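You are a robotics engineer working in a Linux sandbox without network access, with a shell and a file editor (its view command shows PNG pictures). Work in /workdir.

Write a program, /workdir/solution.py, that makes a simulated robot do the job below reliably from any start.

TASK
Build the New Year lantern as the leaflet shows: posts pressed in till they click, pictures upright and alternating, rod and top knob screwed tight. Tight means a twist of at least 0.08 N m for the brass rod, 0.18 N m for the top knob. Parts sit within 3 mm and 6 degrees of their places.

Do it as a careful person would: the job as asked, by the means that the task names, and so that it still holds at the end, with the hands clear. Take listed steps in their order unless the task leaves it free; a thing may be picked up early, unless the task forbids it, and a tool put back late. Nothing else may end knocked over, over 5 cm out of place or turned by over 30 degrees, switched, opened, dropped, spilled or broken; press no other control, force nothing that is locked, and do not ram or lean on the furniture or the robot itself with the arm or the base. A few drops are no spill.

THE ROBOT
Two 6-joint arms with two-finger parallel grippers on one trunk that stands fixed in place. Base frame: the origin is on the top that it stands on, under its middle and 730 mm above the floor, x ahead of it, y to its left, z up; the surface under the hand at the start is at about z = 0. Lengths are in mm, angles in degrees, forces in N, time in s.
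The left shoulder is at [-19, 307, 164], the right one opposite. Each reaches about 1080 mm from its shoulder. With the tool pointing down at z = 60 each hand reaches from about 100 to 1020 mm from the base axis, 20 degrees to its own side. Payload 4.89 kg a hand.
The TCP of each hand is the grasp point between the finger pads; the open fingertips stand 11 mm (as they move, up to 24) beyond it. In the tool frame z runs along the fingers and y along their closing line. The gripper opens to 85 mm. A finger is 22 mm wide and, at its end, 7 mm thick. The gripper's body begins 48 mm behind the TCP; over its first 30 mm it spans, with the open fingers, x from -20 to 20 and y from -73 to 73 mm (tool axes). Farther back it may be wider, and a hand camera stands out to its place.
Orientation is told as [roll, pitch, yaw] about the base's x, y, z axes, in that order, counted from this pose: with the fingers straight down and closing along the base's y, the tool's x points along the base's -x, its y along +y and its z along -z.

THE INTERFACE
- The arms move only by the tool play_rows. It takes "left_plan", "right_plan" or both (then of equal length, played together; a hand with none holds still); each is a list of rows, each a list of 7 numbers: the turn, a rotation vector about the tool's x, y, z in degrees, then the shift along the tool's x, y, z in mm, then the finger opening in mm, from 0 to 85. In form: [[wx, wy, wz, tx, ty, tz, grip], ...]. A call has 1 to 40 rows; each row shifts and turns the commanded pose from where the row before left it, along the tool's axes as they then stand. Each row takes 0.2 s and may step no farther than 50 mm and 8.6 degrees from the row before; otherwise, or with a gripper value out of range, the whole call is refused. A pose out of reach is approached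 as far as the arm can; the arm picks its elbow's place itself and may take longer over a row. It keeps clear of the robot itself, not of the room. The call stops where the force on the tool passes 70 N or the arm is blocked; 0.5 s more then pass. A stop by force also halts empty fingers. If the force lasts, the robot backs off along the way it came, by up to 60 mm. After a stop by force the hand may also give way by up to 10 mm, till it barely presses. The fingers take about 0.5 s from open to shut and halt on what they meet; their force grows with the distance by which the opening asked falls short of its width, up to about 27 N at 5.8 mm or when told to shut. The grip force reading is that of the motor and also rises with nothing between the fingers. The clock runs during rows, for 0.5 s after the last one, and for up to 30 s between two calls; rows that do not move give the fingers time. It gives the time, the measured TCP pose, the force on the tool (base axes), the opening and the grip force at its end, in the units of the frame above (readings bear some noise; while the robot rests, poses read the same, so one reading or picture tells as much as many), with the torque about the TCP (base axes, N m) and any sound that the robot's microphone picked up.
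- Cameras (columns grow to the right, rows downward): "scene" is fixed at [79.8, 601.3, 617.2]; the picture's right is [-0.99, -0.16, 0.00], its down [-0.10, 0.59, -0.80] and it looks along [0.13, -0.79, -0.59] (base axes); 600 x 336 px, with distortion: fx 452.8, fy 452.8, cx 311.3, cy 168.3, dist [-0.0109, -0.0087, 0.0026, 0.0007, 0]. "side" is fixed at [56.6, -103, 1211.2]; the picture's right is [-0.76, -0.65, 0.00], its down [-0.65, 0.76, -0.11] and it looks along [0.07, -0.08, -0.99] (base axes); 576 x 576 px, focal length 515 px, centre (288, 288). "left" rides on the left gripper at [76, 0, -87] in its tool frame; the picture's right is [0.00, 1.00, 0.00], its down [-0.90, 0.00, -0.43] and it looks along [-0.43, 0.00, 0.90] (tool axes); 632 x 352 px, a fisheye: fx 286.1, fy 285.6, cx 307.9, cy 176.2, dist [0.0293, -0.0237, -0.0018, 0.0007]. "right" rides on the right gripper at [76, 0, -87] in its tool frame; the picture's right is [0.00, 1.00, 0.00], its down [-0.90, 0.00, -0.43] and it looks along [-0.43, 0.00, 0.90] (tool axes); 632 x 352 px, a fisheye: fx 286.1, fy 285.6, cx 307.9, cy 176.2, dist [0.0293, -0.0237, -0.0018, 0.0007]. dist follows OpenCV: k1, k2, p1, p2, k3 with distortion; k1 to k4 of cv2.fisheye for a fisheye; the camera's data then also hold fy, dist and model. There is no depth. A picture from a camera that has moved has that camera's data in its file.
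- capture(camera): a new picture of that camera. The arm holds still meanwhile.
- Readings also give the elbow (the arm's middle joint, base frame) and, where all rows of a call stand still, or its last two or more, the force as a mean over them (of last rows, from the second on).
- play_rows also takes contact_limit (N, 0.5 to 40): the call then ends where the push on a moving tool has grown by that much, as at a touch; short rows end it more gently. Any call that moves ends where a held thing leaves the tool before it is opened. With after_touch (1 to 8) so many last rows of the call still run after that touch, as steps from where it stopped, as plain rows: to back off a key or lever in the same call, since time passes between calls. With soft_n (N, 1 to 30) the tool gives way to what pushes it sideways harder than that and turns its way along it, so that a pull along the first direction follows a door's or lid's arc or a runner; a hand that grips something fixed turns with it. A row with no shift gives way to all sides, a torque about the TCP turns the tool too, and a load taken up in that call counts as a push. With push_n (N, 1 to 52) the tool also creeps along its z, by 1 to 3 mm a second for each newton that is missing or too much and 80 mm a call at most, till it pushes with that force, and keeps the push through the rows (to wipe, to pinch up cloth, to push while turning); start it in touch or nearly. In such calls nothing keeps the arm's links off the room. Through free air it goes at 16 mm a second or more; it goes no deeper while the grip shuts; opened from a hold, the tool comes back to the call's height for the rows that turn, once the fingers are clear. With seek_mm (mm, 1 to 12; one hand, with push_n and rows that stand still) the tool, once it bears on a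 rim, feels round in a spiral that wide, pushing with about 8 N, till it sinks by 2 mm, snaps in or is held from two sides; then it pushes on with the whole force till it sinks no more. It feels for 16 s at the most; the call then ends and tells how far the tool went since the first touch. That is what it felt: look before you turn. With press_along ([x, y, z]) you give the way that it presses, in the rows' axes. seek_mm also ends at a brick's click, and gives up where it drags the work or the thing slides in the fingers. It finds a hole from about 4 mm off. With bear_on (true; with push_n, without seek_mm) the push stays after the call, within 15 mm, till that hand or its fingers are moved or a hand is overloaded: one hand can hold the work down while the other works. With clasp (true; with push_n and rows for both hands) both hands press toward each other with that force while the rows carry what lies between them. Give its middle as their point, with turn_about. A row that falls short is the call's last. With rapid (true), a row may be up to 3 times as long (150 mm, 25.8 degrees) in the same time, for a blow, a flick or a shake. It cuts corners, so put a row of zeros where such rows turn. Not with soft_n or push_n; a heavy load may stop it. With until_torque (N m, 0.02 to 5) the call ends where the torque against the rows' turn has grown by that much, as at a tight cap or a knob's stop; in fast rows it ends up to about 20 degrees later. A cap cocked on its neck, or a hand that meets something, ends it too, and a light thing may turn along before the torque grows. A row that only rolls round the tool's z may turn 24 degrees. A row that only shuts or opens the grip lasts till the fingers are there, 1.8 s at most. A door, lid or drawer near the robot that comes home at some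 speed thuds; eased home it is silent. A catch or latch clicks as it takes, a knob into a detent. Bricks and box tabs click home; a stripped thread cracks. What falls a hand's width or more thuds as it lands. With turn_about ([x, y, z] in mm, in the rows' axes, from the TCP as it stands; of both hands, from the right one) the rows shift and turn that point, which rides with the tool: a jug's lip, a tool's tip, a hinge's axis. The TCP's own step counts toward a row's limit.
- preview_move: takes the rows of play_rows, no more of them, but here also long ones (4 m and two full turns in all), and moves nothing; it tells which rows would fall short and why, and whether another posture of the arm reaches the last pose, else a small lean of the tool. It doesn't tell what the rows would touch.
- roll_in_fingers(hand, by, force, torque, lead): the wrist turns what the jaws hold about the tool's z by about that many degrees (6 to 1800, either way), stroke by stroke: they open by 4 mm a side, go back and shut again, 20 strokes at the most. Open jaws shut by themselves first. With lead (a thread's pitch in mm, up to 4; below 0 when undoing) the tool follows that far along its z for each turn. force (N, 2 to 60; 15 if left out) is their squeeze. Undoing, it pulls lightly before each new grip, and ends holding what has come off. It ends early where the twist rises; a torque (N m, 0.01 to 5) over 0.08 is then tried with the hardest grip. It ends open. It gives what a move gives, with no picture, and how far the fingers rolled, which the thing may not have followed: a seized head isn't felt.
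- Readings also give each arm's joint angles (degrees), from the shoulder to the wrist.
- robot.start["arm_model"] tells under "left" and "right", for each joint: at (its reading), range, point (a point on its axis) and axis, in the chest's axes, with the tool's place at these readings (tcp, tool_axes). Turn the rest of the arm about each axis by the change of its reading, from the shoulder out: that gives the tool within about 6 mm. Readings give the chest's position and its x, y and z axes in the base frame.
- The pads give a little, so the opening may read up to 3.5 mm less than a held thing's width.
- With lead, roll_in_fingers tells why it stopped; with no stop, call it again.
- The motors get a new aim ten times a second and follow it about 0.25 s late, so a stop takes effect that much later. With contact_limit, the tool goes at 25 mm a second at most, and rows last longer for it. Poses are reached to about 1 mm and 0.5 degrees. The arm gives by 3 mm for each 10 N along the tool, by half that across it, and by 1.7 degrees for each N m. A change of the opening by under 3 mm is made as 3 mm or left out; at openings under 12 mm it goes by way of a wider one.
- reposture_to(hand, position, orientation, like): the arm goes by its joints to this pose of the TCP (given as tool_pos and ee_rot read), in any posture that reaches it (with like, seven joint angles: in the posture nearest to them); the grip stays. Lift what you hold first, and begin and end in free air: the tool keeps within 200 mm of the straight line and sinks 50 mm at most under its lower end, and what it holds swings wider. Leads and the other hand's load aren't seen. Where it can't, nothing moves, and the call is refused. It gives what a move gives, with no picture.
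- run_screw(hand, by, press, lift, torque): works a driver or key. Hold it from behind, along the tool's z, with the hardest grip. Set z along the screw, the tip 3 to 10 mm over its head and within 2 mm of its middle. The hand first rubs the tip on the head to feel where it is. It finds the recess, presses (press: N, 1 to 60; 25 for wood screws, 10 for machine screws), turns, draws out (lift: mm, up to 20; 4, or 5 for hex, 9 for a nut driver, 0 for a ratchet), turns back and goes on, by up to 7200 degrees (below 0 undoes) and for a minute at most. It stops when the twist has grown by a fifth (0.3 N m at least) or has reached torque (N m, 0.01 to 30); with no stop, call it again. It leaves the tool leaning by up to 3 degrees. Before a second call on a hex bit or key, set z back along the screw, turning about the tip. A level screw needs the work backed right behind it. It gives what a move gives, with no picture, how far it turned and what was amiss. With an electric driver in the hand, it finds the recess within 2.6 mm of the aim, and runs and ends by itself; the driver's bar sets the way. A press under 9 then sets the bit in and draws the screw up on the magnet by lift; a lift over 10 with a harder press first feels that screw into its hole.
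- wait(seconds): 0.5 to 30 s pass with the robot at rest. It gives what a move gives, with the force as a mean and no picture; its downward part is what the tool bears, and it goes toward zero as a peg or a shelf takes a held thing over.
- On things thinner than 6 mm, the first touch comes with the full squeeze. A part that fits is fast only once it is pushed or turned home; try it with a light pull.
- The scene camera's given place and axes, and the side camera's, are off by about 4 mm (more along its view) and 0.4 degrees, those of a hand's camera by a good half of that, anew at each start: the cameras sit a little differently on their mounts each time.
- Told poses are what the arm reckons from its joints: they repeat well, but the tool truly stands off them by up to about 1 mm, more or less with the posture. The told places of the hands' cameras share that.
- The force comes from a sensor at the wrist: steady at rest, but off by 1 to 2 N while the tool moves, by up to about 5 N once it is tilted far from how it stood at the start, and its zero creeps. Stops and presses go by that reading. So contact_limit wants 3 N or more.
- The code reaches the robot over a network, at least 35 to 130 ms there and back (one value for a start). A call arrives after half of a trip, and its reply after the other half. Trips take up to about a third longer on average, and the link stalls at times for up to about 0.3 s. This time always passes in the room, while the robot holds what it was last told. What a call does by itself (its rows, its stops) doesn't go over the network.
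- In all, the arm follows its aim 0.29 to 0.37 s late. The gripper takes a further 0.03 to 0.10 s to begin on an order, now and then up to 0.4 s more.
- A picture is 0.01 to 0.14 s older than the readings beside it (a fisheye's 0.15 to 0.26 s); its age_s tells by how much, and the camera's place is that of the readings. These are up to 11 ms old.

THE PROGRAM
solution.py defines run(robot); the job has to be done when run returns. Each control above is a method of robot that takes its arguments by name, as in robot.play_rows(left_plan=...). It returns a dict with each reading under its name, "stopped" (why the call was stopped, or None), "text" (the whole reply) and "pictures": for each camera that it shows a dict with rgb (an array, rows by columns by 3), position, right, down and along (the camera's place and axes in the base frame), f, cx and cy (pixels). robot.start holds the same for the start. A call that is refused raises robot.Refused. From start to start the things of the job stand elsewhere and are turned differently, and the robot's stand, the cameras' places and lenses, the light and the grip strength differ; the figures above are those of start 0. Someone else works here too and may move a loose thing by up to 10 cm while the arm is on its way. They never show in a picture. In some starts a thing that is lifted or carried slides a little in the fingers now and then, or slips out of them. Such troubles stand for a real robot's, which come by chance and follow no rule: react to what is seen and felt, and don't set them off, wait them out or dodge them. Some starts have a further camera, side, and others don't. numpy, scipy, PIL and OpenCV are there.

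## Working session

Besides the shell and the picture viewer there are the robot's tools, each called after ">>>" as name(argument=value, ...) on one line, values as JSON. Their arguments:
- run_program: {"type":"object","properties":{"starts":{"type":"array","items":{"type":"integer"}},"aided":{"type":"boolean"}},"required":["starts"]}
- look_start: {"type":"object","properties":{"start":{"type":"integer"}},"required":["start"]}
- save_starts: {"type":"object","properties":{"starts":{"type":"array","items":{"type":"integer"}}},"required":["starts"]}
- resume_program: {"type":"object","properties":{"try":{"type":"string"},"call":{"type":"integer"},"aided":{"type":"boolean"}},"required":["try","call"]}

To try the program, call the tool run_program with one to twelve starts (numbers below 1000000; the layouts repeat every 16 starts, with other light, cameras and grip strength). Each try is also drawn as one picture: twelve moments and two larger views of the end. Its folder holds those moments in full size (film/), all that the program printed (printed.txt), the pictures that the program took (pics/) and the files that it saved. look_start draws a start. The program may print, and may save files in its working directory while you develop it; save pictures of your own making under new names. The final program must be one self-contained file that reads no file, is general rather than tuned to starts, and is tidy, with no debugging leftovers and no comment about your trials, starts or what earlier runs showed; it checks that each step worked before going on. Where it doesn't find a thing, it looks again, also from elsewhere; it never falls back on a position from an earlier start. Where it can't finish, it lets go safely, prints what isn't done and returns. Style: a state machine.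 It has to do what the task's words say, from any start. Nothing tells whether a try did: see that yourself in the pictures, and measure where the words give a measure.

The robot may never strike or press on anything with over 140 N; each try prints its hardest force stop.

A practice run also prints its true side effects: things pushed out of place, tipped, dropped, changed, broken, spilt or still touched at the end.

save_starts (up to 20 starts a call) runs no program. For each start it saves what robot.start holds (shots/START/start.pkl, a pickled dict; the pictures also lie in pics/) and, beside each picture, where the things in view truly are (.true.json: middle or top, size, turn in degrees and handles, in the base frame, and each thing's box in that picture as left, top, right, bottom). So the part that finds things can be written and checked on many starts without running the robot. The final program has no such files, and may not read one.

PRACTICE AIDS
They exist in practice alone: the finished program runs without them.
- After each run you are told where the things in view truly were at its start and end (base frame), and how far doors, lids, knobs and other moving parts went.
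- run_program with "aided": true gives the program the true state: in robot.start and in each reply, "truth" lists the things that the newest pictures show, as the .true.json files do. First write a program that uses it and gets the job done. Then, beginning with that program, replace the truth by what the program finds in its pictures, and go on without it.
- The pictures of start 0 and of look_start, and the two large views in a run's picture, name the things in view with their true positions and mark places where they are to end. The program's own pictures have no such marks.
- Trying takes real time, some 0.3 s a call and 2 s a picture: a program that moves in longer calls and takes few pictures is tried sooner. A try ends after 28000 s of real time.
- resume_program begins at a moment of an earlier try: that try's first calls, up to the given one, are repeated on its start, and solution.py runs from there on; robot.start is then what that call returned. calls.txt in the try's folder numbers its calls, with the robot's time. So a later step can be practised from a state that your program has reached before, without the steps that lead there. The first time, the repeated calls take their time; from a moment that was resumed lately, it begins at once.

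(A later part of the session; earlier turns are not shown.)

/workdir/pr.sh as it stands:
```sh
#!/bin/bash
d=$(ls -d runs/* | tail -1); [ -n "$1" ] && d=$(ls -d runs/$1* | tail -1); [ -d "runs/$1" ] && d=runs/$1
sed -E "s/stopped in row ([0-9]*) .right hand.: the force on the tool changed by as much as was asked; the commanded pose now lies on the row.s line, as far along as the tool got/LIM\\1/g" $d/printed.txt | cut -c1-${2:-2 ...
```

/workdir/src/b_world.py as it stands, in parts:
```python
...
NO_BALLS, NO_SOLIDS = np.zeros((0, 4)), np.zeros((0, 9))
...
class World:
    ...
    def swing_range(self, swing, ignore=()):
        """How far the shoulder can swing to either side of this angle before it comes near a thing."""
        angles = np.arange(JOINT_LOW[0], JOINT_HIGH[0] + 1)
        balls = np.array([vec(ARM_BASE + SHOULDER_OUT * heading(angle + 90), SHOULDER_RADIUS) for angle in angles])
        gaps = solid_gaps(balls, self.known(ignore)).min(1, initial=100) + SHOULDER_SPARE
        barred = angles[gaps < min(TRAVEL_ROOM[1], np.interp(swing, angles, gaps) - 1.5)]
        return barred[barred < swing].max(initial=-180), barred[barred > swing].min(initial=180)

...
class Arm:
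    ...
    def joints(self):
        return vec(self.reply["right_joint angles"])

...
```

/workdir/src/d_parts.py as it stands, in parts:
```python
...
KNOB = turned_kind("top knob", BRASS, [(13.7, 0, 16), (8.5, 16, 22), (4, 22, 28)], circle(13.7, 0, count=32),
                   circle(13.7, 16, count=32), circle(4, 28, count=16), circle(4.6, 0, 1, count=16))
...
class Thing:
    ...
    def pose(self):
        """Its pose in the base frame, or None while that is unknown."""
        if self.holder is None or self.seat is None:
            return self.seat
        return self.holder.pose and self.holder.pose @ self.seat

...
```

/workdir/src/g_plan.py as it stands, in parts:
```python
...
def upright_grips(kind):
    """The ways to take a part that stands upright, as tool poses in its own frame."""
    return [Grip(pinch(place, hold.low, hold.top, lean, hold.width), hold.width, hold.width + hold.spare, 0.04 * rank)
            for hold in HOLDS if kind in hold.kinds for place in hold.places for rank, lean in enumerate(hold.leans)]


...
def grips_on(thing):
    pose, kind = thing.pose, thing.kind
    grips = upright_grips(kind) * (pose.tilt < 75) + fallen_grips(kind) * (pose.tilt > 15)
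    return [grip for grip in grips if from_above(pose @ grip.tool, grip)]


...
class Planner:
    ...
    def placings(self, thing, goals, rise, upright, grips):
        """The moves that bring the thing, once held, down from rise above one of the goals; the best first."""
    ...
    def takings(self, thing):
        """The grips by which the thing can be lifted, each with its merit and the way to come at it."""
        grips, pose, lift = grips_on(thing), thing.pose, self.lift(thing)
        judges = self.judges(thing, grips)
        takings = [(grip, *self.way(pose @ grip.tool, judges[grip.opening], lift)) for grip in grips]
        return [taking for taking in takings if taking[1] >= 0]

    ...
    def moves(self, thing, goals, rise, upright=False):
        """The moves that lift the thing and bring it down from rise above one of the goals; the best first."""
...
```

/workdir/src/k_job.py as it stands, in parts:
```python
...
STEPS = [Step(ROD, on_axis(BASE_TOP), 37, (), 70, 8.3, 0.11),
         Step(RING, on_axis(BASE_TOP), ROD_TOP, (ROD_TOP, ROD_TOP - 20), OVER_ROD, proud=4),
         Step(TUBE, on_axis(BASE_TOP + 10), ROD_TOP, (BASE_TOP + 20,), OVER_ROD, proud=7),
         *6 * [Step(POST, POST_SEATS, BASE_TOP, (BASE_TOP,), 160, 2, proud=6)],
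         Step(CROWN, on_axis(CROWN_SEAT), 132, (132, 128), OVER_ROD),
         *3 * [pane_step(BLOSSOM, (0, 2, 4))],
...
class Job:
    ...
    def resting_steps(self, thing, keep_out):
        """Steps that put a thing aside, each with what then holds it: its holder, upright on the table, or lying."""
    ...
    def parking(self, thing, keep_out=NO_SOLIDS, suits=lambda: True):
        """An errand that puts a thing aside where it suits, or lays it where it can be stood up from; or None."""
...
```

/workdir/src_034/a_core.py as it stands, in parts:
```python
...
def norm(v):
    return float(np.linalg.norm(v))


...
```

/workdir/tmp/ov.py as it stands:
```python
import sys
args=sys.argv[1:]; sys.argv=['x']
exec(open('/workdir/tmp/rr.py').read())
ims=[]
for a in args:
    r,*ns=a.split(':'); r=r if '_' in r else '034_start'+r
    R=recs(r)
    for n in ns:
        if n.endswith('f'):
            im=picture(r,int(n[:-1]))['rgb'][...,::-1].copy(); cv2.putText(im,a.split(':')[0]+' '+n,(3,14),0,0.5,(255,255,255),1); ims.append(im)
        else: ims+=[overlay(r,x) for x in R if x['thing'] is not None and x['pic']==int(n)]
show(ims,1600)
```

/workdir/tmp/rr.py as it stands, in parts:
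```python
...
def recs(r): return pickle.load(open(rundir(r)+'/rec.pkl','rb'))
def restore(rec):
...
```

```bash
cd /workdir; cat src/e_find.py; cat src/d_parts.py
```

```text
# ---------------------------------------------------------------- finding things by their colours

LEVELS = (3, 9, 18, 26, 45, 65, 90, 115, 150)
TABLE_LOW, TABLE_HIGH = vec(-90, -1150), vec(760, 420)


class Evidence:
    """What colour several views give each place in a grid over the table."""

    def __init__(self, views, low=TABLE_LOW, high=TABLE_HIGH, step=4.0, levels=LEVELS):
        self.step, self.levels = step, levels
        self.places = np.dstack(np.meshgrid(*[np.arange(a, b, step) for a, b in zip(low, high)], indexing="ij"))
        self.weight = np.zeros((len(levels), *self.places.shape[:2]), np.float32)
        self.votes = np.zeros((*self.weight.shape, len(COLOURS)), np.float32)
        for view in views:
            self.add(view)

    def at_level(self, z):
        return np.dstack([self.places, np.full(self.places.shape[:2], z)])

    def add(self, view):
        for k, z in enumerate(self.levels):
            points = self.at_level(z)
            pixels = view.pixels(points)
            weight = view.shows(pixels) * np.minimum(1, 550 ** 2 / np.sum((points - view.camera.p) ** 2, 2))
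            self.weight[k] += weight
            self.votes[k] += sample(view.colours, pixels) * weight[..., None]

    def share(self, level, colour):
        return self.votes[level] @ colour / (self.weight[level] + 0.2)

    def scores(self, members):
        """For each place, how well these kinds, at these poses from it, agree with the colours."""
        reach = max(np.abs(pose(kind.skin)[:, :2]).max() for kind, pose in members) + 26
        line = np.arange(-math.ceil(reach / self.step), math.ceil(reach / self.step) + 1) * self.step
        window = np.dstack(np.meshgrid(line, line, [0.0], indexing="ij"))
        gaps = lambda kind, z: np.min([point_gaps(pose.inverse()(window + z * UP), kind.blocks)
                                       for other, pose in members if other is kind], 0).reshape(window.shape[:2])
        mean = lambda image, mask: cv2.filter2D(image, -1, (mask / max(1, mask.sum())).astype(np.float32),
                                                borderType=cv2.BORDER_CONSTANT)
        per_kind, nearest = [], np.full(window.shape[:2], math.inf)
        for kind in dict.fromkeys(kind for kind, _ in members):
            layers, areas = [], []
            for k, z in enumerate(self.levels):
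                gap = gaps(kind, z)
                nearest = np.minimum(nearest, gap)
                if gap.min() < 0.5:
                    share = self.share(k, kind.colour)
                    layers.append(mean(share, gap < 1) - 0.7 * mean(share, (gap > 5) & (gap < 18)))
                    areas.append(np.sum(gap < 1) ** 2)
            per_kind.append(np.average(layers, 0, areas))
        top = max(pose(kind.skin)[:, 2].max() for kind, pose in members)
        if top < 30 and reach < 60:
            per_kind[0] -= 0.5 * mean(self.share(self.levels.index(65), members[0][0].colour), nearest < 1)
        around = (nearest > 8) & (nearest < 26)
        wood = self.share(0, paint(wood=1))
        bare = mean(wood, around) / (mean(self.weight[0] / (self.weight[0] + 0.2), around) + 0.05)
        return np.mean(per_kind, 0) * ramp(bare, 0.1, 0.5 if top > 30 or reach > 60 else 0.8)

    def best(self, members, yaws=(0,), taken=NO_SOLIDS):
        """The pose on the table, off the taken places, at which the members agree best with the colours; its score."""
        allowed = (footprint_gaps(self.places.reshape(-1, 2), taken) > 4).reshape(self.places.shape[:2])
        found = []
        for yaw in yaws:
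            scores = allowed * self.scores([(kind, flat((0, 0), yaw) @ pose) for kind, pose in members])
            at = np.unravel_index(scores.argmax(), scores.shape)
            found.append((flat(self.places[at], yaw), float(scores[at])))
        return max(found, key=lambda pair: pair[1])


FAR = 2000.0


class Backdrop:
    """A view's verdict on places: for those of a colour that no known thing accounts for, against those without it."""

    def __init__(self, view, things, clutter, colour):
        self.view, self.eye = view, view.camera.p
        self.depth, worth = np.full(view.open.shape, FAR, np.float32), np.ones(view.open.shape, np.float32)
        for corners in clutter:
            cv2.fillConvexPoly(worth, cv2.convexHull(view.pixels(corners).astype(np.int32)), 0.4)
        for thing in things:
            corners, into = view.pixels(thing.points), thing.pose.inverse()
            low, high = np.clip([corners.min(0) - 8, corners.max(0) + 8], 0, view.open.shape[::-1]).astype(int)
            columns, rows = np.mgrid[low[0]:high[0], low[1]:high[1]].reshape(2, -1)
            behind = cover(into(self.eye + FAR * view.rays(np.c_[columns, rows])), into(self.eye), thing.kind.blocks, 2.5)
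            self.depth[rows, columns] = np.minimum(self.depth[rows, columns], FAR * (1 - behind))
            if thing.kind not in (RACK, STAND):
                worth[rows[behind > 0], columns[behind > 0]] = 0.3
        own = np.minimum(view.colours @ colour, 1)
        self.layers = np.dstack([own * worth - 0.5 * (1 - own), view.open, self.depth]).astype(np.float32)

    def verdicts(self, points):
        """The verdict on each point, and whether it is in sight."""
        verdict, shown, depth = np.moveaxis(sample(self.layers, self.view.pixels(points), cv2.INTER_NEAREST), -1, 0)
        seen = shown * (np.linalg.norm(points - self.eye, axis=-1) < depth + 6)
        return np.stack([verdict * seen, seen])

    def leads(self, count, draw):
        """The eye's place and a ray through a pixel that speaks for the thing, so many times."""
        odds = (np.maximum(self.layers[..., 0], 0) ** 2 * self.view.open).ravel().astype(float) + 1e-9
        rows, columns = np.unravel_index(draw.choice(len(odds), count, p=odds / odds.sum()), self.view.open.shape)
        return np.c_[np.tile(self.eye, (count, 1)), self.view.rays(np.c_[columns, rows])]


def likely_poses(backdrops, solids, rests, yaws, tumble, centre, reach):
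    """The few poses near the centre in which these solids agree best with the backdrops.

    Poses are drawn from the rests, turned by an angle within yaws; with tumble, half of them also lean any way by
    about so many degrees and may lie on top of other things. The best are then improved by small random steps.
    """
    draw = np.random.default_rng(0)
    size = np.hypot(solids[:, 4], solids[:, 5]) + solids[:, 6] + 14
    cloud = draw.uniform(vec((solids[:, :2] - size[:, None]).min(0), solids[:, 7].min() - 14),
                         vec((solids[:, :2] + size[:, None]).max(0), solids[:, 8].max() + 14), (20000, 3))
    gaps = point_gaps(cloud, solids)
    body, halo = cloud[gaps < -0.7][:32], cloud[(gaps > 5) & (gaps < 14)][:16]
    middle = body.mean(0)
    probes = np.vstack([body, halo]) - middle

    def scores(places, axes, leaning):
        points = places[:, None] + probes @ axes.transpose(0, 2, 1)
        verdicts, seen = sum(backdrop.verdicts(points) for backdrop in backdrops)
        score = (verdicts[:, :32].mean(1) - 0.4 * verdicts[:, 32:].mean(1)) / (seen[:, :32].mean(1) + 1)
        return score - 0.05 * leaning - (points[:, :32, 2].min(1) < 0) - (np.linalg.norm((places - centre)[:, :2], axis=1) > reach)

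    leads = np.vstack([backdrop.leads(60000 // len(backdrops), draw) for backdrop in backdrops])
    count = len(leads)
    leaning = (draw.random(count) < 0.5) & (tumble > 0)
    chosen = draw.integers(0, len(rests), count)
    axes = turn(draw.normal(0, tumble, (count, 3)) * leaning[:, None]) @ turn(np.outer(draw.uniform(*yaws, count), UP))
    axes = axes @ np.array([rest.R for rest in rests])[chosen]
    lifted = draw.exponential(25, count) * (draw.random(count) < 0.6) - (probes[:32] @ axes[:, 2].T).min(0) + 2
    heights = np.where(leaning, lifted, vec(*[rest(middle)[2] for rest in rests])[chosen])
    anchors = np.einsum("nij,nj->ni", axes, probes[draw.integers(0, 32, count)])
    places = leads[:, :3] + leads[:, 3:] * ((heights + anchors[:, 2] - leads[:, 2]) / leads[:, 5])[:, None] - anchors
    near = np.flatnonzero(np.linalg.norm((places - centre)[:, :2], axis=1) < reach)[:25000]
    if not len(near):
        return []
    kept = near[np.argsort(-scores(places[near], axes[near], leaning[near]))[:120]]
    places, axes, leaning = places[kept], axes[kept], leaning[kept]
    for step in 9 * 0.78 ** np.arange(10):
        free = np.where(leaning[:, None], 1, (1, 1, 0, 0, 0, 1))
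        changes = draw.normal(0, step, (12, len(places), 6)) * free * (np.arange(12) > 0)[:, None, None]
        tried = places + changes[..., :3], turn(changes[..., 3:].reshape(-1, 3)).reshape(12, -1, 3, 3) @ axes
        merits = scores(tried[0].reshape(-1, 3), tried[1].reshape(-1, 3, 3), np.tile(leaning, 12)).reshape(12, -1)
        best = merits.argmax(0), np.arange(len(places))
        places, axes = tried[0][best], tried[1][best]
    found = []
    for k in np.argsort(-merits[best]):
        if len(found) < 4 and all(norm(places[k] - places[other]) > 15 for other in found):
            found.append(k)
    return [Pose(places[k] - axes[k] @ middle, axes[k]) for k in found]


# ---------------------------------------------------------------- the parts

def lathe(*steps):
    """Solids for stacked cylinders, each given as radius, bottom and top."""
    return np.vstack([solid((0, 0), top, radius, bottom=bottom) for radius, bottom, top in steps])


def solids_at(pose, solids):
    """Solids of an upright thing, in the frame that its pose is given in."""
    out = solids.copy()
    out[:, :2] = solids[:, :2] @ pose.R[:2, :2].T + pose.p[:2]
    out[:, 2:4] = solids[:, 2:4] @ pose.R[:2, :2].T
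    out[:, 7:] += pose.p[2]
    return out


def point_gaps(points, solids):
    points = np.reshape(points, (-1, 3))
    return solid_gaps(np.c_[points, np.zeros(len(points))], solids).min(1)


def footprint_gaps(points, solids, nearest=True):
    """Level distances from the points to the solids, or to the nearest of them."""
    gaps = solid_gaps(np.c_[points[:, :2], np.zeros((len(points), 2))],
                      np.c_[solids[:, :7], np.tile((-1e3, 1e3), (len(solids), 1))])
    return gaps.min(1, initial=1e3) if nearest else gaps


def skin_of(block):
    """Points all over a solid's side."""
    x, y, cos, sin, half_x, half_y, radius, bottom, top = block
    if radius > max(half_x, half_y):
        count = max(6, round(radius / 4))
        rim = radius * np.array([heading(360 * k / count)[:2] for k in range(count)])
    else:
        corners = np.array([(-1, -1), (1, -1), (1, 1), (-1, 1)]) * (half_x + radius, half_y + radius)
        rim = np.vstack([np.linspace(a, b, math.ceil(norm(b - a) / 27), endpoint=False)
                         for a, b in zip(corners, np.roll(corners, -1, 0))])
    rim = rim @ np.array([[cos, sin], [-sin, cos]]) + (x, y)
    levels = np.linspace(bottom, top, math.ceil((top - bottom) / 30) + 1)
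    return np.vstack([np.c_[rim, np.full(len(rim), z)] for z in levels])


def box_edges(half_x, half_y, bottom, top, spacing=4.0):
    uprights = [segment((sx * half_x, sy * half_y, bottom), (sx * half_x, sy * half_y, top), (sx, sy, 0), 0, spacing)
                for sx in (-1, 1) for sy in (-1, 1)]
    return np.vstack([rectangle(half_x, half_y, z, 0, spacing) for z in (bottom, top)] + uprights)


def paint(**shares):
    return np.array([shares.get(colour, 0.0) for colour in COLOURS], np.float32)


ON_SIDE = np.array([[0.0, 0.0, -1.0], [0.0, 1.0, 0.0], [1.0, 0.0, 0.0]])
ON_FACE = ON_SIDE @ yawed(-90)


class Kind:
    """A part's shape and look. Its own frame stands upright under its middle."""

    def __init__(self, name, blocks, colour, edges, fold=0, turned=()):
        self.name, self.blocks, self.colour, self.edges = name, blocks, colour, edges
        self.fold, self.turned = fold, turned
        self.skins = [skin_of(block) for block in blocks]
        self.skin = np.vstack(self.skins)
        self.core = np.vstack([0.85 * skin + 0.15 * skin.mean(0) for skin in self.skins])
        self.height = blocks[:, 8].max()
        self.middle = self.height / 2 * UP
        self.radius = np.linalg.norm(self.skin[:, :2], axis=1).max()
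        self.lying = None
        if self.height > 2 * self.radius:
            self.lying = Pose((self.height / 2, 0, blocks[0, 5] if fold else self.radius), ON_FACE if fold else ON_SIDE)

    def resting(self, pose, within=3.0):
        """The exact pose of standing or lying on the table that this pose comes within so many mm and degrees of."""
        middle, slopes = pose(self.middle), np.degrees(np.arccos(np.clip(np.abs(pose.R[2]), 0, 1)))
        if pose.tilt < within:
            rest = flat(middle, pose.yaw)
        elif self.lying and (slopes[1] if self.fold else 90 - slopes[2]) < within:
            rest = flat(middle, bearing(-pose.R[:, 2])) @ self.lying
        else:
            return None
        return rest if abs(rest(self.middle)[2] - middle[2]) < within else None

    def flipped(self, pose):
        return pose @ Pose(2 * self.middle, turn((180, 0, 0)))

    def outline(self, eye):
        """The edges that an eye at this place in the part's frame can see."""
        outline = np.vstack([self.edges] + [flanks(eye, *step) for step in self.turned])
        return outline[~hidden(outline[:, :3], eye, self.blocks)]


def turned_kind(name, colour, steps, *edges):
    return Kind(name, lathe(*steps), colour, np.vstack(edges), turned=[s for s in steps if s[2] - s[1] > 7])


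def hexagon_solids(radius, bottom, top, inner=0.0):
    """Three boxes that fill a hexagon, or six that make a hexagonal frame."""
    apothem, within = radius * 0.866, inner * 0.866
    if not inner:
        return np.vstack([solid((0, 0), top, 0, (radius / 2, apothem), 60 * k, bottom) for k in range(3)])
    return np.vstack([solid((apothem + within) / 2 * heading(30 + 60 * k), top, 0,
                            (radius / 2, (apothem - within) / 2), 120 + 60 * k, bottom) for k in range(6)])


def side_place(k, z=0.0):
    return flat(PANE_APOTHEM * heading(30 + 60 * k), 120 + 60 * k, z)


POST_CIRCLE, PANE_APOTHEM = 70.0, 60.6
BASE_TOP, CROWN_SEAT = 25.7, 116.0
MAHOGANY, BRASS = paint(dark=1, red=0.6, white=0.4), paint(gold=1)

BASE = Kind("base", np.vstack([hexagon_solids(94, 0, 8), hexagon_solids(88, 8, BASE_TOP), lathe((4, BASE_TOP, 37))]),
            MAHOGANY, np.vstack([sixfold(circle(4.9, BASE_TOP, 1, (POST_CIRCLE, 0), 12)), hexagon(88, BASE_TOP),
                                 sixfold(moved(side_place(0), rectangle(27, 2.8, BASE_TOP, 1, 5)))]), 6)
CROWN = Kind("crown", hexagon_solids(90, 0, 10, 50), MAHOGANY,
             np.vstack([sixfold(circle(5.7, 10, 0, (POST_CIRCLE, 0), 12)), hexagon(90, 10), hexagon(50, 10),
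                        sixfold(moved(side_place(0), rectangle(27.5, 3.25, 10, 0, 5)))]), 6)
ROOF = Kind("roof", np.vstack([hexagon_solids(80, 0, 18), hexagon_solids(100, 18, 20), lathe((62, 20, 27), (38, 27, 35),
                                                                                          (16.5, 35, 56))]),
            paint(red=1, dark=0.3), np.vstack([hexagon(100, 20), circle(16.5, 56), circle(7.8, 56, 1)]), 6)
ROD = turned_kind("rod", BRASS, [(7, 0, 155), (4, 155, 175)], circle(7, 0), circle(7, 155), circle(3.3, 175, count=12))
RING = turned_kind("light ring", paint(white=1, gold=0.6), [(29, 0, 10), (24, 10, 20)], circle(29, 0, count=40),
                   circle(29, 10, count=40), circle(23.8, 20, count=32), circle(7.8, 20, 1))
TUBE = turned_kind("shade tube", paint(gold=1, dark=0.3), [(27.5, 0, 70)], circle(27.5, 0, count=40),
                   circle(27.5, 70, count=40), circle(25, 70, count=40))
POST = turned_kind("post", paint(dark=1, red=0.6, gold=0.3), [(4.4, 0, 10), (7, 10, 101), (4, 101, 113), (2.6, 113, 117)],
                   circle(4, 0, count=12), circle(7, 10, count=16), circle(7, 101, count=16), circle(2.5, 117, count=8),
                   *[circle(7, z, count=16) for z in (18.3, 21.3, 89.3, 92.3)])
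JADE = turned_kind("jade ring", paint(green=1), [(15, 0, 10)], circle(15, 0, count=32), circle(15, 10, count=32),
                   circle(4.9, 10, count=16))
KNOB = turned_kind("top knob", BRASS, [(13.7, 0, 16), (8.5, 16, 22), (4, 22, 28)], circle(13.7, 0, count=32),
                   circle(13.7, 16, count=32), circle(4, 28, count=16), circle(4.6, 0, 1, count=16))
PANE_EDGES = np.vstack([box_edges(26, 2, 0, 126, 6)] + [segment((x, -1, z), (x, 1, z), (x / 26, 0, 0), spacing=0.17)
                                                        for x in (-26, 26) for z in (0, 126)])
BLOSSOM = Kind("blossom pane", solid((0, 0), 126, 0, (26, 2), bottom=0), paint(red=1, dark=0.7), PANE_EDGES, 2)
BAMBOO = Kind("bamboo pane", BLOSSOM.blocks, paint(cream=1, white=0.7, green=1), PANE_EDGES, 2)
PANES = (BLOSSOM, BAMBOO)
ON_EDGE = Pose((63, 0, 26), ON_SIDE)
# A pane's picture lies nearer to its top than to its bottom: it fills the last rows of these points, not the first.
PANE_FACE = np.array([(x, 0, z) for z in range(23, 104) for x in range(-19, 20, 2)], float)
# A post's top pin is longer than its foot, so the first points lie within it and the second ones beyond it.
PIN_TIP, PAST_FOOT = np.outer(np.arange(112.5, 116), UP), np.outer(np.arange(-5.0, -1.5), UP)
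RACK_SLOTS = [flat((0, y), 0, 6) for y in (90, 54, 18, -18, -54, -90)]
RACK = Kind("rack", solid((0, 0), 30, 0, (31, 105), bottom=0), paint(wood=1),
            np.vstack([box_edges(31, 105, 0, 30, 5)] +
                      [segment((x, slot.p[1] + s * 2.5, 8), (x, slot.p[1] + s * 2.5, 30), (0, s, 0), 1)
                       for slot in RACK_SLOTS for s in (-1, 1) for x in (-31, 31)]), 2)
POST_HOLES = [flat((x, y), 0, 10) for y in (60, 20, -20) for x in (-21, 21)]
ROD_HOLE = flat((0, -62), 0, 5)
STAND = Kind("stand", solid((0, 0), 20, 0, (39, 85), bottom=0), paint(wood=1), box_edges(39, 85, 0, 20, 5), 1)


class Thing:
    """A part, or a holder of parts, and where it is thought to be."""

    def __init__(self, kind, holder=None, seat=None):
        self.kind, self.holder, self.seat = kind, holder, seat
        self.just_found = False

    @property
    def pose(self):
        """Its pose in the base frame, or None while that is unknown."""
        if self.holder is None or self.seat is None:
            return self.seat
        return self.holder.pose and self.holder.pose @ self.seat

    @property
    def points(self):
        return self.pose(self.kind.skin)

    @property
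    def slack(self):
        """How far each of its pose's six values may stray: along the table if it is level, else only a little."""
        plumb = np.abs(self.pose.R[2]) > 0.99999
        slack = vec(20 * ~plumb, 15 * plumb) if plumb.any() else np.full(6, 0.7)
        return slack * vec(np.ones(5), bool(self.kind.fold))

    def put(self, pose, holder=None):
        self.holder, self.seat = holder, holder.pose.inverse() @ pose if holder else pose

    def solids(self, pose=None):
        pose = pose or self.pose
        if pose.tilt < 3:
            return solids_at(pose, self.kind.blocks)
        boxes = []
        for points in map(pose, self.kind.skins):
            centre, size, yaw = cv2.minAreaRect(points[:, :2].astype(np.float32))
            boxes.append(solid(centre, points[:, 2].max(), 0, vec(size) / 2, yaw, points[:, 2].min()))
        return np.vstack(boxes)
```

```bash
cd /workdir; python - <<'E'
import sys; sys.argv=['x']
exec(open('/workdir/tmp/rr.py').read())
for r,st in (('035_start24','unblock'),('035_start17','unblock')):
    R=[x for x in recs(r) if x['state']==st and x['thing'] is None]
    job=restore(R[0]); W=job.world
    kn=job.loose[KNOB]
    print(r,'knob',kn.pose.p,kn.pose.R[:,2],'q',job.arm.joints)
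    for t in job.loose.values():
        if t.pose and not t.holder: print('  ',t.kind.name,t.pose.p.round(),round(t.pose.yaw))
    print('  clutter',W.clutter[:,[0,1,8]].round()[np.linalg.norm(W.clutter[:,:2]-kn.pose.p[:2],axis=1)<250])
    g=grips_on(kn); T=job.planner.takings(kn)
    print('  grips',len(g),'takings',len(T),sorted([round(t[1],2) for t in T])[-5:], 'swing',W.swing_range(job.arm.joints[0],[kn]))
    print('  spots',[ (s.seats[0].p.round(),len(job.moves(kn,s,h))) for s,h in job.resting_steps(kn,NO_SOLIDS)])
E
```

```text
035_start24 knob [  66. -666.    0.] [0. 0. 1.] q [-18.2 -12.8   0.  119.7  93.1  76.2  43.7]
   roof [ 381. -658.    0.] 37
   base [ 370. -361.    0.] -3
   rack [  95. -161.    0.] 82
   stand [ 203. -595.    0.] -11
   jade ring [ 394. -830.    0.] 0
   top knob [  66. -666.    0.] 0
  clutter []
  grips 192 takings 78 [np.float64(1.3), np.float64(1.3), np.float64(1.3), np.float64(1.3), np.float64(1.3)] swing (np.float64(-180.0), np.float64(180.0))
  spots [(array([ 156., -756.,    0.]), 1306), (array([  96., -768.,    0.]), 1288), (array([  24., -768.,    0.]), 1276), (array([ 216., -756.,    0.]), 1352), (array([ 276., -780.,    0.]), 1514), (array([ 264., -720.,    0.]), 1177), (array([ 336., -792.,    0.]), 1589), (array([ 444., -516.,    0.]), 502)]
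035_start17 knob [ 291.83847849 -358.68473358   13.7       ] [ 0.96284739 -0.27004612  0.        ] q [ -3.7 -28.    0.  124.2  96.1  89.9 131.4]
   base [ 418. -361.    0.] -19
   rack [ 140. -173.    0.] 69
   stand [ 183. -636.    0.] -12
   top knob [ 292. -359.   14.] 0
  clutter []
  grips 28 takings 0 [] swing (np.float64(-180.0), np.float64(180.0))
  spots [(array([ 336., -204.,    0.]), 0), (array([ 396., -540.,    0.]), 0), (array([ 384., -168.,    0.]), 0), (array([ 324., -132.,    0.]), 0), (array([ 456., -540.,    0.]), 0), (array([ 360., -600.,    0.]), 0), (array([ 444., -144.,    0.]), 0), (array([276., -96.,   0.]), 0), (array([ 350., -204.,   14.]), 0), (array([ 410., -540.,   14.]), 0), (array([ 398., -168.,   14.]), 0), (array([ 338., -132.,   14.]), 0), (array([ 470., -540.,   14.]), 0), (array([ 374., -600.,   14.]), 0), (array([ 458., -144.,   14.]), 0), (array([290., -96.,  14.]), 0)]
```

```bash
cd /workdir; python - <<'E'
import sys; sys.argv=['x']
exec(open('/workdir/tmp/rr.py').read())
for r,st in (('035_start24','unblock'),):
    R=[x for x in recs(r) if x['state']==st and x['thing'] is None and x['calls']>=392]
    job=restore(R[0]); W=job.world
    kn=job.loose[KNOB]
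    print(r,'knob',kn.pose.p,kn.pose.R[:,2],'q',job.arm.joints)
    for t in job.loose.values():
        if t.pose and not t.holder: print('  ',t.kind.name,t.pose.p.round(),round(t.pose.yaw))
    g=grips_on(kn); T=job.planner.takings(kn)
    print('  grips',len(g),'takings',len(T),sorted([round(t[1],2) for t in T])[-5:], 'swing',W.swing_range(job.arm.joints[0],[kn]))
    print('  spots',[ (s.seats[0].p.round(),len(job.moves(kn,s,h))) for s,h in job.resting_steps(kn,NO_SOLIDS)])
    step=STEPS[-1]
    mv=job.moves(kn,step,job.base); print(len(mv), [round(m.merit,2) for m in mv[:5]])
    goals=job.goals(kn,step,job.base)
    pl=job.planner.placings(kn,goals,*step.column,upright_grips(KNOB)); print('placings',len(pl),[round(m.merit,2) for m in pl[:5]])
    print([ (np.round(10*(kn.pose@t[0].tool).R[:,2]),round(t[1],2)) for t in T if (kn.pose@t[0].tool).R[2,2]<-0.99])
    print(job.base.pose.p, job.base.pose.R, goals[0].R)
    print(job.parking(kn))
E
cat src/b_world.py | sed -n 1,175p
```

```text
035_start24 knob [  66. -666.    0.] [0. 0. 1.] q [-14.  -39.1   0.  132.2 108.5  90.7   2.3]
   base [ 371. -363.    0.] -2
   rack [ 136. -166.    0.] 83
   stand [ 203. -595.    0.] -11
   top knob [  66. -666.    0.] 0
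  grips 192 takings 0 [] swing (np.float64(-69.0), np.float64(180.0))
  spots [(array([ 156., -756.,    0.]), 0), (array([  96., -768.,    0.]), 0), (array([  24., -768.,    0.]), 0), (array([ 276., -756.,    0.]), 0), (array([ 216., -756.,    0.]), 0), (array([ 312., -684.,    0.]), 0), (array([ 336., -744.,    0.]), 0), (array([ 348., -636.,    0.]), 0)]
0 []
placings 216 [np.float64(1.3), np.float64(1.3), np.float64(1.3), np.float64(1.3), np.float64(1.3)]
[]
[ 370.72882916 -362.61607094    0.        ] [[ 0.99956587  0.02946301  0.        ]
 [-0.02946301  0.99956587  0.        ]
 [ 0.          0.          1.        ]] [[ 0.99956587  0.02946301  0.        ]
 [-0.02946301  0.99956587  0.        ]
 [ 0.          0.          1.        ]]
None


# ---------------------------------------------------------------- what is in the way

def solid(xy, top, radius=0.0, half=(0.0, 0.0), yaw=0.0, bottom=-50.0):
    """An upright solid whose footprint is a box with rounded corners."""
    return np.array([[xy[0], xy[1], *heading(yaw)[:2], half[0], half[1], radius, bottom, top]], float)


def solid_gaps(balls, solids):
    """Distance from each ball to each solid."""
    dx, dy = balls[:, :1] - solids[:, 0], balls[:, 1:2] - solids[:, 1]
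    u = np.abs(dx * solids[:, 2] + dy * solids[:, 3]) - solids[:, 4]
    v = np.abs(dy * solids[:, 2] - dx * solids[:, 3]) - solids[:, 5]
    side = np.hypot(np.maximum(u, 0), np.maximum(v, 0)) + np.minimum(np.maximum(u, v), 0) - solids[:, 6]
    height = np.maximum(solids[:, 7] - balls[:, 2:3], balls[:, 2:3] - solids[:, 8])
    outside = np.hypot(np.maximum(side, 0), np.maximum(height, 0))
    return outside + np.minimum(np.maximum(side, height), 0) - balls[:, 3:]


def cover(points, eye, solids, grown):
    """For each point, the share of its way to the eye that lies behind solids."""
    cos, sin, radius = solids[:, 2], solids[:, 3], solids[:, 6] + grown
    x, y, way = points[:, :1] - solids[:, 0], points[:, 1:2] - solids[:, 1], (eye - points + 1e-7).T[:, :, None]
    square, lead = way[0] ** 2 + way[1] ** 2, x * way[0] + y * way[1]
    root = lead ** 2 - square * (x ** 2 + y ** 2 - (np.hypot(solids[:, 4], solids[:, 5]) + radius) ** 2)
    enter, leave = ((-lead + sign * np.sqrt(np.maximum(root, 0))) / square for sign in (-1, 1))
    for at, by, half in ((x * cos + y * sin, way[0] * cos + way[1] * sin, solids[:, 4] + radius),
                         (y * cos - x * sin, way[1] * cos - way[0] * sin, solids[:, 5] + radius),
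                         (points[:, 2:] - solids[:, 7:].mean(1), way[2], np.ptp(solids[:, 7:], axis=1) / 2 + grown)):
        enter = np.maximum(enter, -at / by - half / np.abs(by))
        leave = np.minimum(leave, -at / by + half / np.abs(by))
    return np.where((leave > np.maximum(enter, 0)) & (enter < 1), leave, 0).max(1, initial=0)


def hidden(points, eye, solids, grown=-0.15):
    return cover(points, eye, solids, grown) > 0


MAST = np.vstack([beads((0, 0, 30), (0, 0, 60), 62, 2), beads((-80, 0, 90), (50, 0, 90), 45, 4),
                  beads((0, 0, 100), (-190, 0, 1100), 45, 22)])
PEDESTAL = beads(ARM_BASE - 150 * UP, ARM_BASE, SHOULDER_RADIUS, 4)
WRIST_GUARD = np.array([[0, 0, -242, 77], [0, 0, -190, 75], [0, 0, -140, 57], [82, 0, -101, 28]], float)
NO_BALLS, NO_SOLIDS = np.zeros((0, 4)), np.zeros((0, 9))
WALL = solid((1260, 0), 2000, half=(500, 3000))
SHOULDER_SPARE = 10.0  # the shoulder keeps to its circle, so it needs this much less room than the links
UNSEEN_TABLE = solid((400, -400), 280, half=(600, 1200))


class World:
    """The job's things, whatever else stands on the table, and the robot's parts that keep still."""

    def __init__(self):
        self.things = []
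        self.haunts = []  # solids for the places where a thing that is being searched for may be
        self.clutter = UNSEEN_TABLE
        self.fixed = MAST

    def group(self, thing):
        """A thing and all that it holds."""
        return [thing] + [rider for other in self.things if other.holder is thing for rider in self.group(other)]

    def known(self, ignore=()):
        return np.vstack([NO_SOLIDS] + [thing.solids() for thing in self.things if thing.pose and thing not in ignore])

    def haunt(self, thing, poses):
        for pose in poses:
            thing.put(pose)
            self.haunts += [member.solids() for member in self.group(thing)]

    def solids(self, ignore=()):
        return np.vstack([WALL, self.clutter, self.known(ignore), *self.haunts])

    def swing_range(self, swing, ignore=()):
        """How far the shoulder can swing to either side of this angle before it comes near a thing."""
        angles = np.arange(JOINT_LOW[0], JOINT_HIGH[0] + 1)
        balls = np.array([vec(ARM_BASE + SHOULDER_OUT * heading(angle + 90), SHOULDER_RADIUS) for angle in angles])
        gaps = solid_gaps(balls, self.known(ignore)).min(1, initial=100) + SHOULDER_SPARE
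        barred = angles[gaps < min(TRAVEL_ROOM[1], np.interp(swing, angles, gaps) - 1.5)]
        return barred[barred < swing].max(initial=-180), barred[barred > swing].min(initial=180)

    def room(self, opening, load=NO_BALLS, ignore=()):
        """A function of the joint angles that gives three gaps: the hand's, the arm's, and the robot's to itself."""
        hand, solids = hand_balls(opening), self.solids(ignore)
        body = hand[:len(HAND_BODY)]
        guard = np.vstack([WRIST_GUARD, body[:-2], hand[len(HAND_BODY)::3], load])
        carried = np.vstack([hand, load])

        def gaps(q):
            if q is None:
                return np.full(3, -math.inf)
            points, tool = chain(q)
            arm, front, low = arm_balls(points), placed(tool, guard), placed(tool, body)
            near = solids[solid_gaps(vec(tool((0, 0, -60)), 290)[None], solids)[0] < 0]
            ahead = placed(tool, carried)
            return vec(solid_gaps(ahead, near).min(initial=60), (solid_gaps(arm, solids).min(1) + SHOULDER_SPARE * (np.arange(len(arm)) < 6)).min(),
                       min(ball_gap(np.vstack([arm, front]), self.fixed) + 5,
                           ball_gap(front, np.vstack([PEDESTAL, arm[:13]])) + 2,
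                           (arm[:, 2] - arm[:, 3]).min(), (low[:, 2] - low[:, 3]).min(),
                           8 * (ahead[:, 2] - ahead[:, 3]).min() + 20))

        return gaps

    def room_holding(self, thing, seat, opening):
        """The same while the hand holds a thing, if any, at this seat in the tool frame."""
        if thing is None:
            return self.room(opening)
        group, into_hand = self.group(thing), seat @ thing.pose.inverse()
        load = np.vstack([(into_hand @ member.pose)(member.kind.skin) for member in group])
        return self.room(opening, np.c_[load, np.ones(len(load))], group)


# ---------------------------------------------------------------- moving the arms

ROW_MM, ROW_DEG = 45.0, 8.0
TRAVEL_ROOM = vec(22, 11, 4)


def eased(count):
    """Shares from 0 to 1 whose first and last steps are shorter than those in between."""
    steps = np.minimum(1.0, np.minimum(np.arange(count) + 1, count - np.arange(count)) / 3)
    return np.cumsum(steps) / steps.sum()


def joint_steps(a, b, mm, degrees):
    """How many even steps keep the tool's steps from joints a to b within these sizes."""
    poses = [tool_at(a + (b - a) * s) for s in np.linspace(0, 1, 9)]
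    gaps = np.array([p.gap_to(n) for p, n in zip(poses, poses[1:])]).max(0) * 8
    return max(1, math.ceil(max(gaps[0] / mm, gaps[1] / degrees)))


def rising(q, by, along=UP):
    """Joint waypoints that take the tool straight on by so much."""
    return [joints_for(tool_at(q) + step * along) for step in np.linspace(0, by, math.ceil(by / 70) + 1)[1:]]


def find_route(start, goal, room, tries=400):
    """Joint waypoints from start to goal that leave room, or None. Less room will do near the two ends."""
    ends = [(tool_at(q).p, room(q) - 1) for q in (start, goal)]
    draw = np.random.default_rng(1)

    def free(q, growth):
        place = tool_at(q).p
        need = np.min([TRAVEL_ROOM] + [gaps + growth * max(0, norm(place - p) - 25) for p, gaps in ends], 0)
        return np.all(room(q) >= need)

    def clear(a, b, growth):
        shares = np.linspace(0, 1, joint_steps(a, b, 16, 4) + 1)[1:]
        return all(free(a + (b - a) * s, growth) for s in draw.permutation(shares))

    tall = lambda q: vec(q[0], -5, 0, 80, 75, 90, q[6])
    level = ends[1][0][2] - ends[0][0][2]
    options = [[]] + [rising(start, by + max(level, 0)) + rising(goal, by + max(-level, 0))[::-1]
                      for by in (0, 40, 90, 150, 220, 300)]
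    options += [rising(start, out) + [tall(start), tall(goal)] + rising(goal, back)[::-1]
                for out, back in itertools.product((150, 60, 0), repeat=2)]
    for growth in (vec(0.12, 0, 0), 0.0):
        for via in options:
            if all(q is not None for q in via):
                legs = [(a, b) for a, b in zip([start] + via, via + [goal]) if np.abs(a - b).max() > 0.02]
                if all(clear(a, b, growth) for a, b in legs):
                    return [b for _, b in legs]
    return explore(start, goal, functools.partial(clear, growth=0.0), draw, tries)


def explore(start, goal, clear, draw, tries):
    """Grows a tree of short clear legs from both ends till they meet, then cuts the corners."""
    trees = [[[start]], [[goal]]]
    nearest = lambda tree, q: min(tree, key=lambda path: norm(path[-1] - q))
    for attempt in range(tries):
        mine, other = trees[attempt % 2], trees[1 - attempt % 2]
        aim = draw.uniform(JOINT_LOW, JOINT_HIGH) * 0.6 + 0.4 * (start + goal) / 2
        path = nearest(mine, aim)
        q = path[-1] + unit(aim - path[-1]) * draw.uniform(8, 40)
        if joints_for(tool_at(q)) is None or norm(joints_for(tool_at(q)) - q) > 1 or not clear(path[-1], q):
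```

```bash
cd /workdir; grep -n capture runs/035_start21/calls.txt | awk -F'[: ]+' '$2>=414 && $2<=434{printf "%s ", $2}'; ./pr.sh 035_start21 200 | sed -n '386,392p'; python tmp/ov.py 035_start21:418f:420f:422f:424f:426f:432f 2>&1 | tail -3; sed -n 1,75p src/c_view.py
```

```text
415 417 419 421 424 426 428 430 432 434 [415 1258s]   see jade ring ok q 0.93 tone 0.91 moved [-0.5  0.2  0.8] -0.0 err [-0.5  0.2  0.8] yaw 0 tilt 0.3/0
[415 1258s]   check jade ring True 0.8
[415 1258s] next_step cpu 135
Trouble: the top knob has not been seen.
[415 1258s] recover cpu 135
[415 1258s] search cpu 135
[426 1293s]   cand top knob 0.49 q 0.80 tone None at [ 250.1 -240.5   -0.4] z [-0.8 -0.1  0.5] 
       ~~~~~~~^^^^^^^^^^^^^^^
  File "<string>", line 17, in picture
ValueError: 418 is not in list


# ---------------------------------------------------------------- pictures and outlines

CAMERA_MOUNT = Pose((76, 0, -87), Rotation.from_matrix([[0, -0.903, -0.43], [1, 0, 0], [0, -0.43, 0.903]]).as_matrix())


COLOURS = ("wood", "red", "dark", "gold", "green", "white", "cream")


def ramp(value, none, full):
    return np.clip((value - none) / (full - none), 0, 1)


def colour_shares(rgb, usable):
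    """How much each pixel looks like each of the job's colours, judged against the table's wood."""
    logs = np.log(cv2.GaussianBlur(rgb.astype(np.float32), (0, 0), 0.7) + 6)
    hues = np.dstack([logs[..., 0] - logs[..., 1], logs[..., 1] - logs[..., 2], logs[..., 1]])
    wood, pool = vec(0.15, 0.27, 4.9), hues[::3, ::3][usable[::3, ::3] > 0]
    for window in (1.0, 0.6, 0.6):
        alike = pool[np.all(np.abs(pool - wood) < (0.11 * window, 0.14 * window, 0.8), 1)]
        wood = np.median(alike, 0) if len(alike) > 200 else wood
    red, yellow, light = np.moveaxis(hues - wood.astype(np.float32), 2, 0)
    tint = red - 0.4 * yellow
    scarlet = ramp(tint, 0.2, 0.35) * ramp(light + red, -0.6, -0.35)
    gold = ramp(yellow - 0.9 * np.maximum(red, 0), 0.2, 0.4)
    return np.dstack([
        ramp(np.abs(tint), 0.09, 0.05) * ramp(yellow, -0.14, -0.09) * ramp(yellow, 0.3, 0.2) * ramp(light, -1.4, -1.1),
        scarlet, ramp(tint, 0.06, 0.14) * ramp(light + red, -0.1, -0.35) * (1 - scarlet) * (1 - gold), gold,
        ramp(red, -0.18, -0.3) * ramp(yellow, -0.25, -0.15),
        ramp(yellow, -0.07, -0.12) * ramp(np.abs(red + 0.08), 0.14, 0.09) * ramp(light, -0.6, -0.3),
        ramp(tint, -0.02, -0.045) * ramp(red, -0.25, -0.18) * ramp(yellow, -0.15, -0.1) * ramp(yellow, 0.4, 0.3)])


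class View:
    """A hand camera's picture, which maps between points and pixels."""

    def __init__(self, picture, tool, opening=85.0, mount=CAMERA_MOUNT):
        self.rgb = np.asarray(picture["rgb"])
        self.focal = vec(picture["f"], picture.get("fy", picture["f"]))
        self.centre = vec(picture["cx"], picture["cy"])
        self.bend = vec(picture["dist"])
        self.tool = tool
        self.camera = tool @ mount
        self.tones = cv2.GaussianBlur(np.sqrt(self.rgb.astype(np.float32) / 255), (0, 0), 0.6)
        rows, columns = np.indices(self.rgb.shape[:2])
        self.open = (np.hypot(columns - self.centre[0], rows - self.centre[1]) < 1.07 * self.focal[0]).astype(np.uint8)
        self.open[:3] = self.open[-3:] = self.open[:, :3] = self.open[:, -3:] = 0
        self.hide(placed(tool, np.vstack([HAND_BODY[:2], hand_balls(opening)[len(HAND_BODY):]])), 3)

    def colours(self):
        return colour_shares(self.rgb, self.open).astype(np.float32)

    def hide(self, balls, margin=0.0):
        """Marks the pixels that these balls cover as telling nothing."""
        local = (balls[:, :3] - self.camera.p) @ self.camera.R
        away = np.linalg.norm(local, axis=1)
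        for pixel, size, ahead in zip(self.pixels(balls[:, :3]), (balls[:, 3] + margin) / away, local[:, 2] / away):
            if size < 1 and ahead > 0.17:
                cv2.circle(self.open, tuple(int(round(c)) for c in pixel),
                           int(1.08 * self.focal[0] * math.asin(size)) + 1, 0, -1)

    def distortion(self, angle):
        return 1 + np.polyval(vec(self.bend[::-1], 0), angle ** 2)

    def pixels(self, points, camera=None):
        camera = camera or self.camera
        local = (np.asarray(points, float) - camera.p) @ camera.R
        out = np.hypot(local[..., 0], local[..., 1]) + 1e-9
        angle = np.minimum(np.arctan2(out, local[..., 2]), 1.4)
        return local[..., :2] * (angle * self.distortion(angle) / out)[..., None] * self.focal + self.centre

    def rays(self, pixels):
        offset = (np.asarray(pixels, float) - self.centre) / self.focal
```

View /workdir/tmp/a.png

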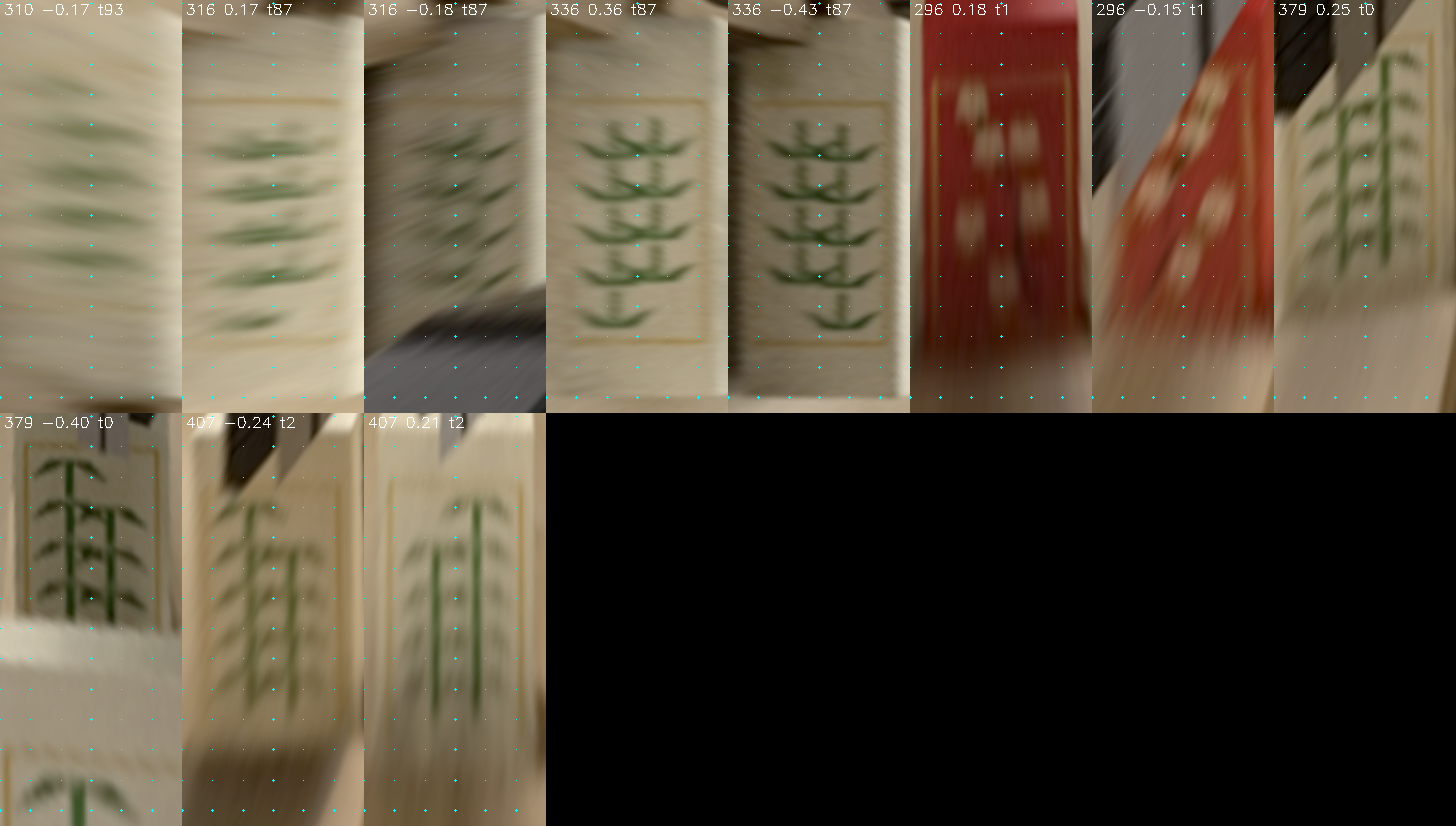

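```bash
cd /workdir; python tmp/ov.py 035_start21:417f:419f:421f:424f:426f:432f 2>&1 | tail -3
```

```text
(no output)
```

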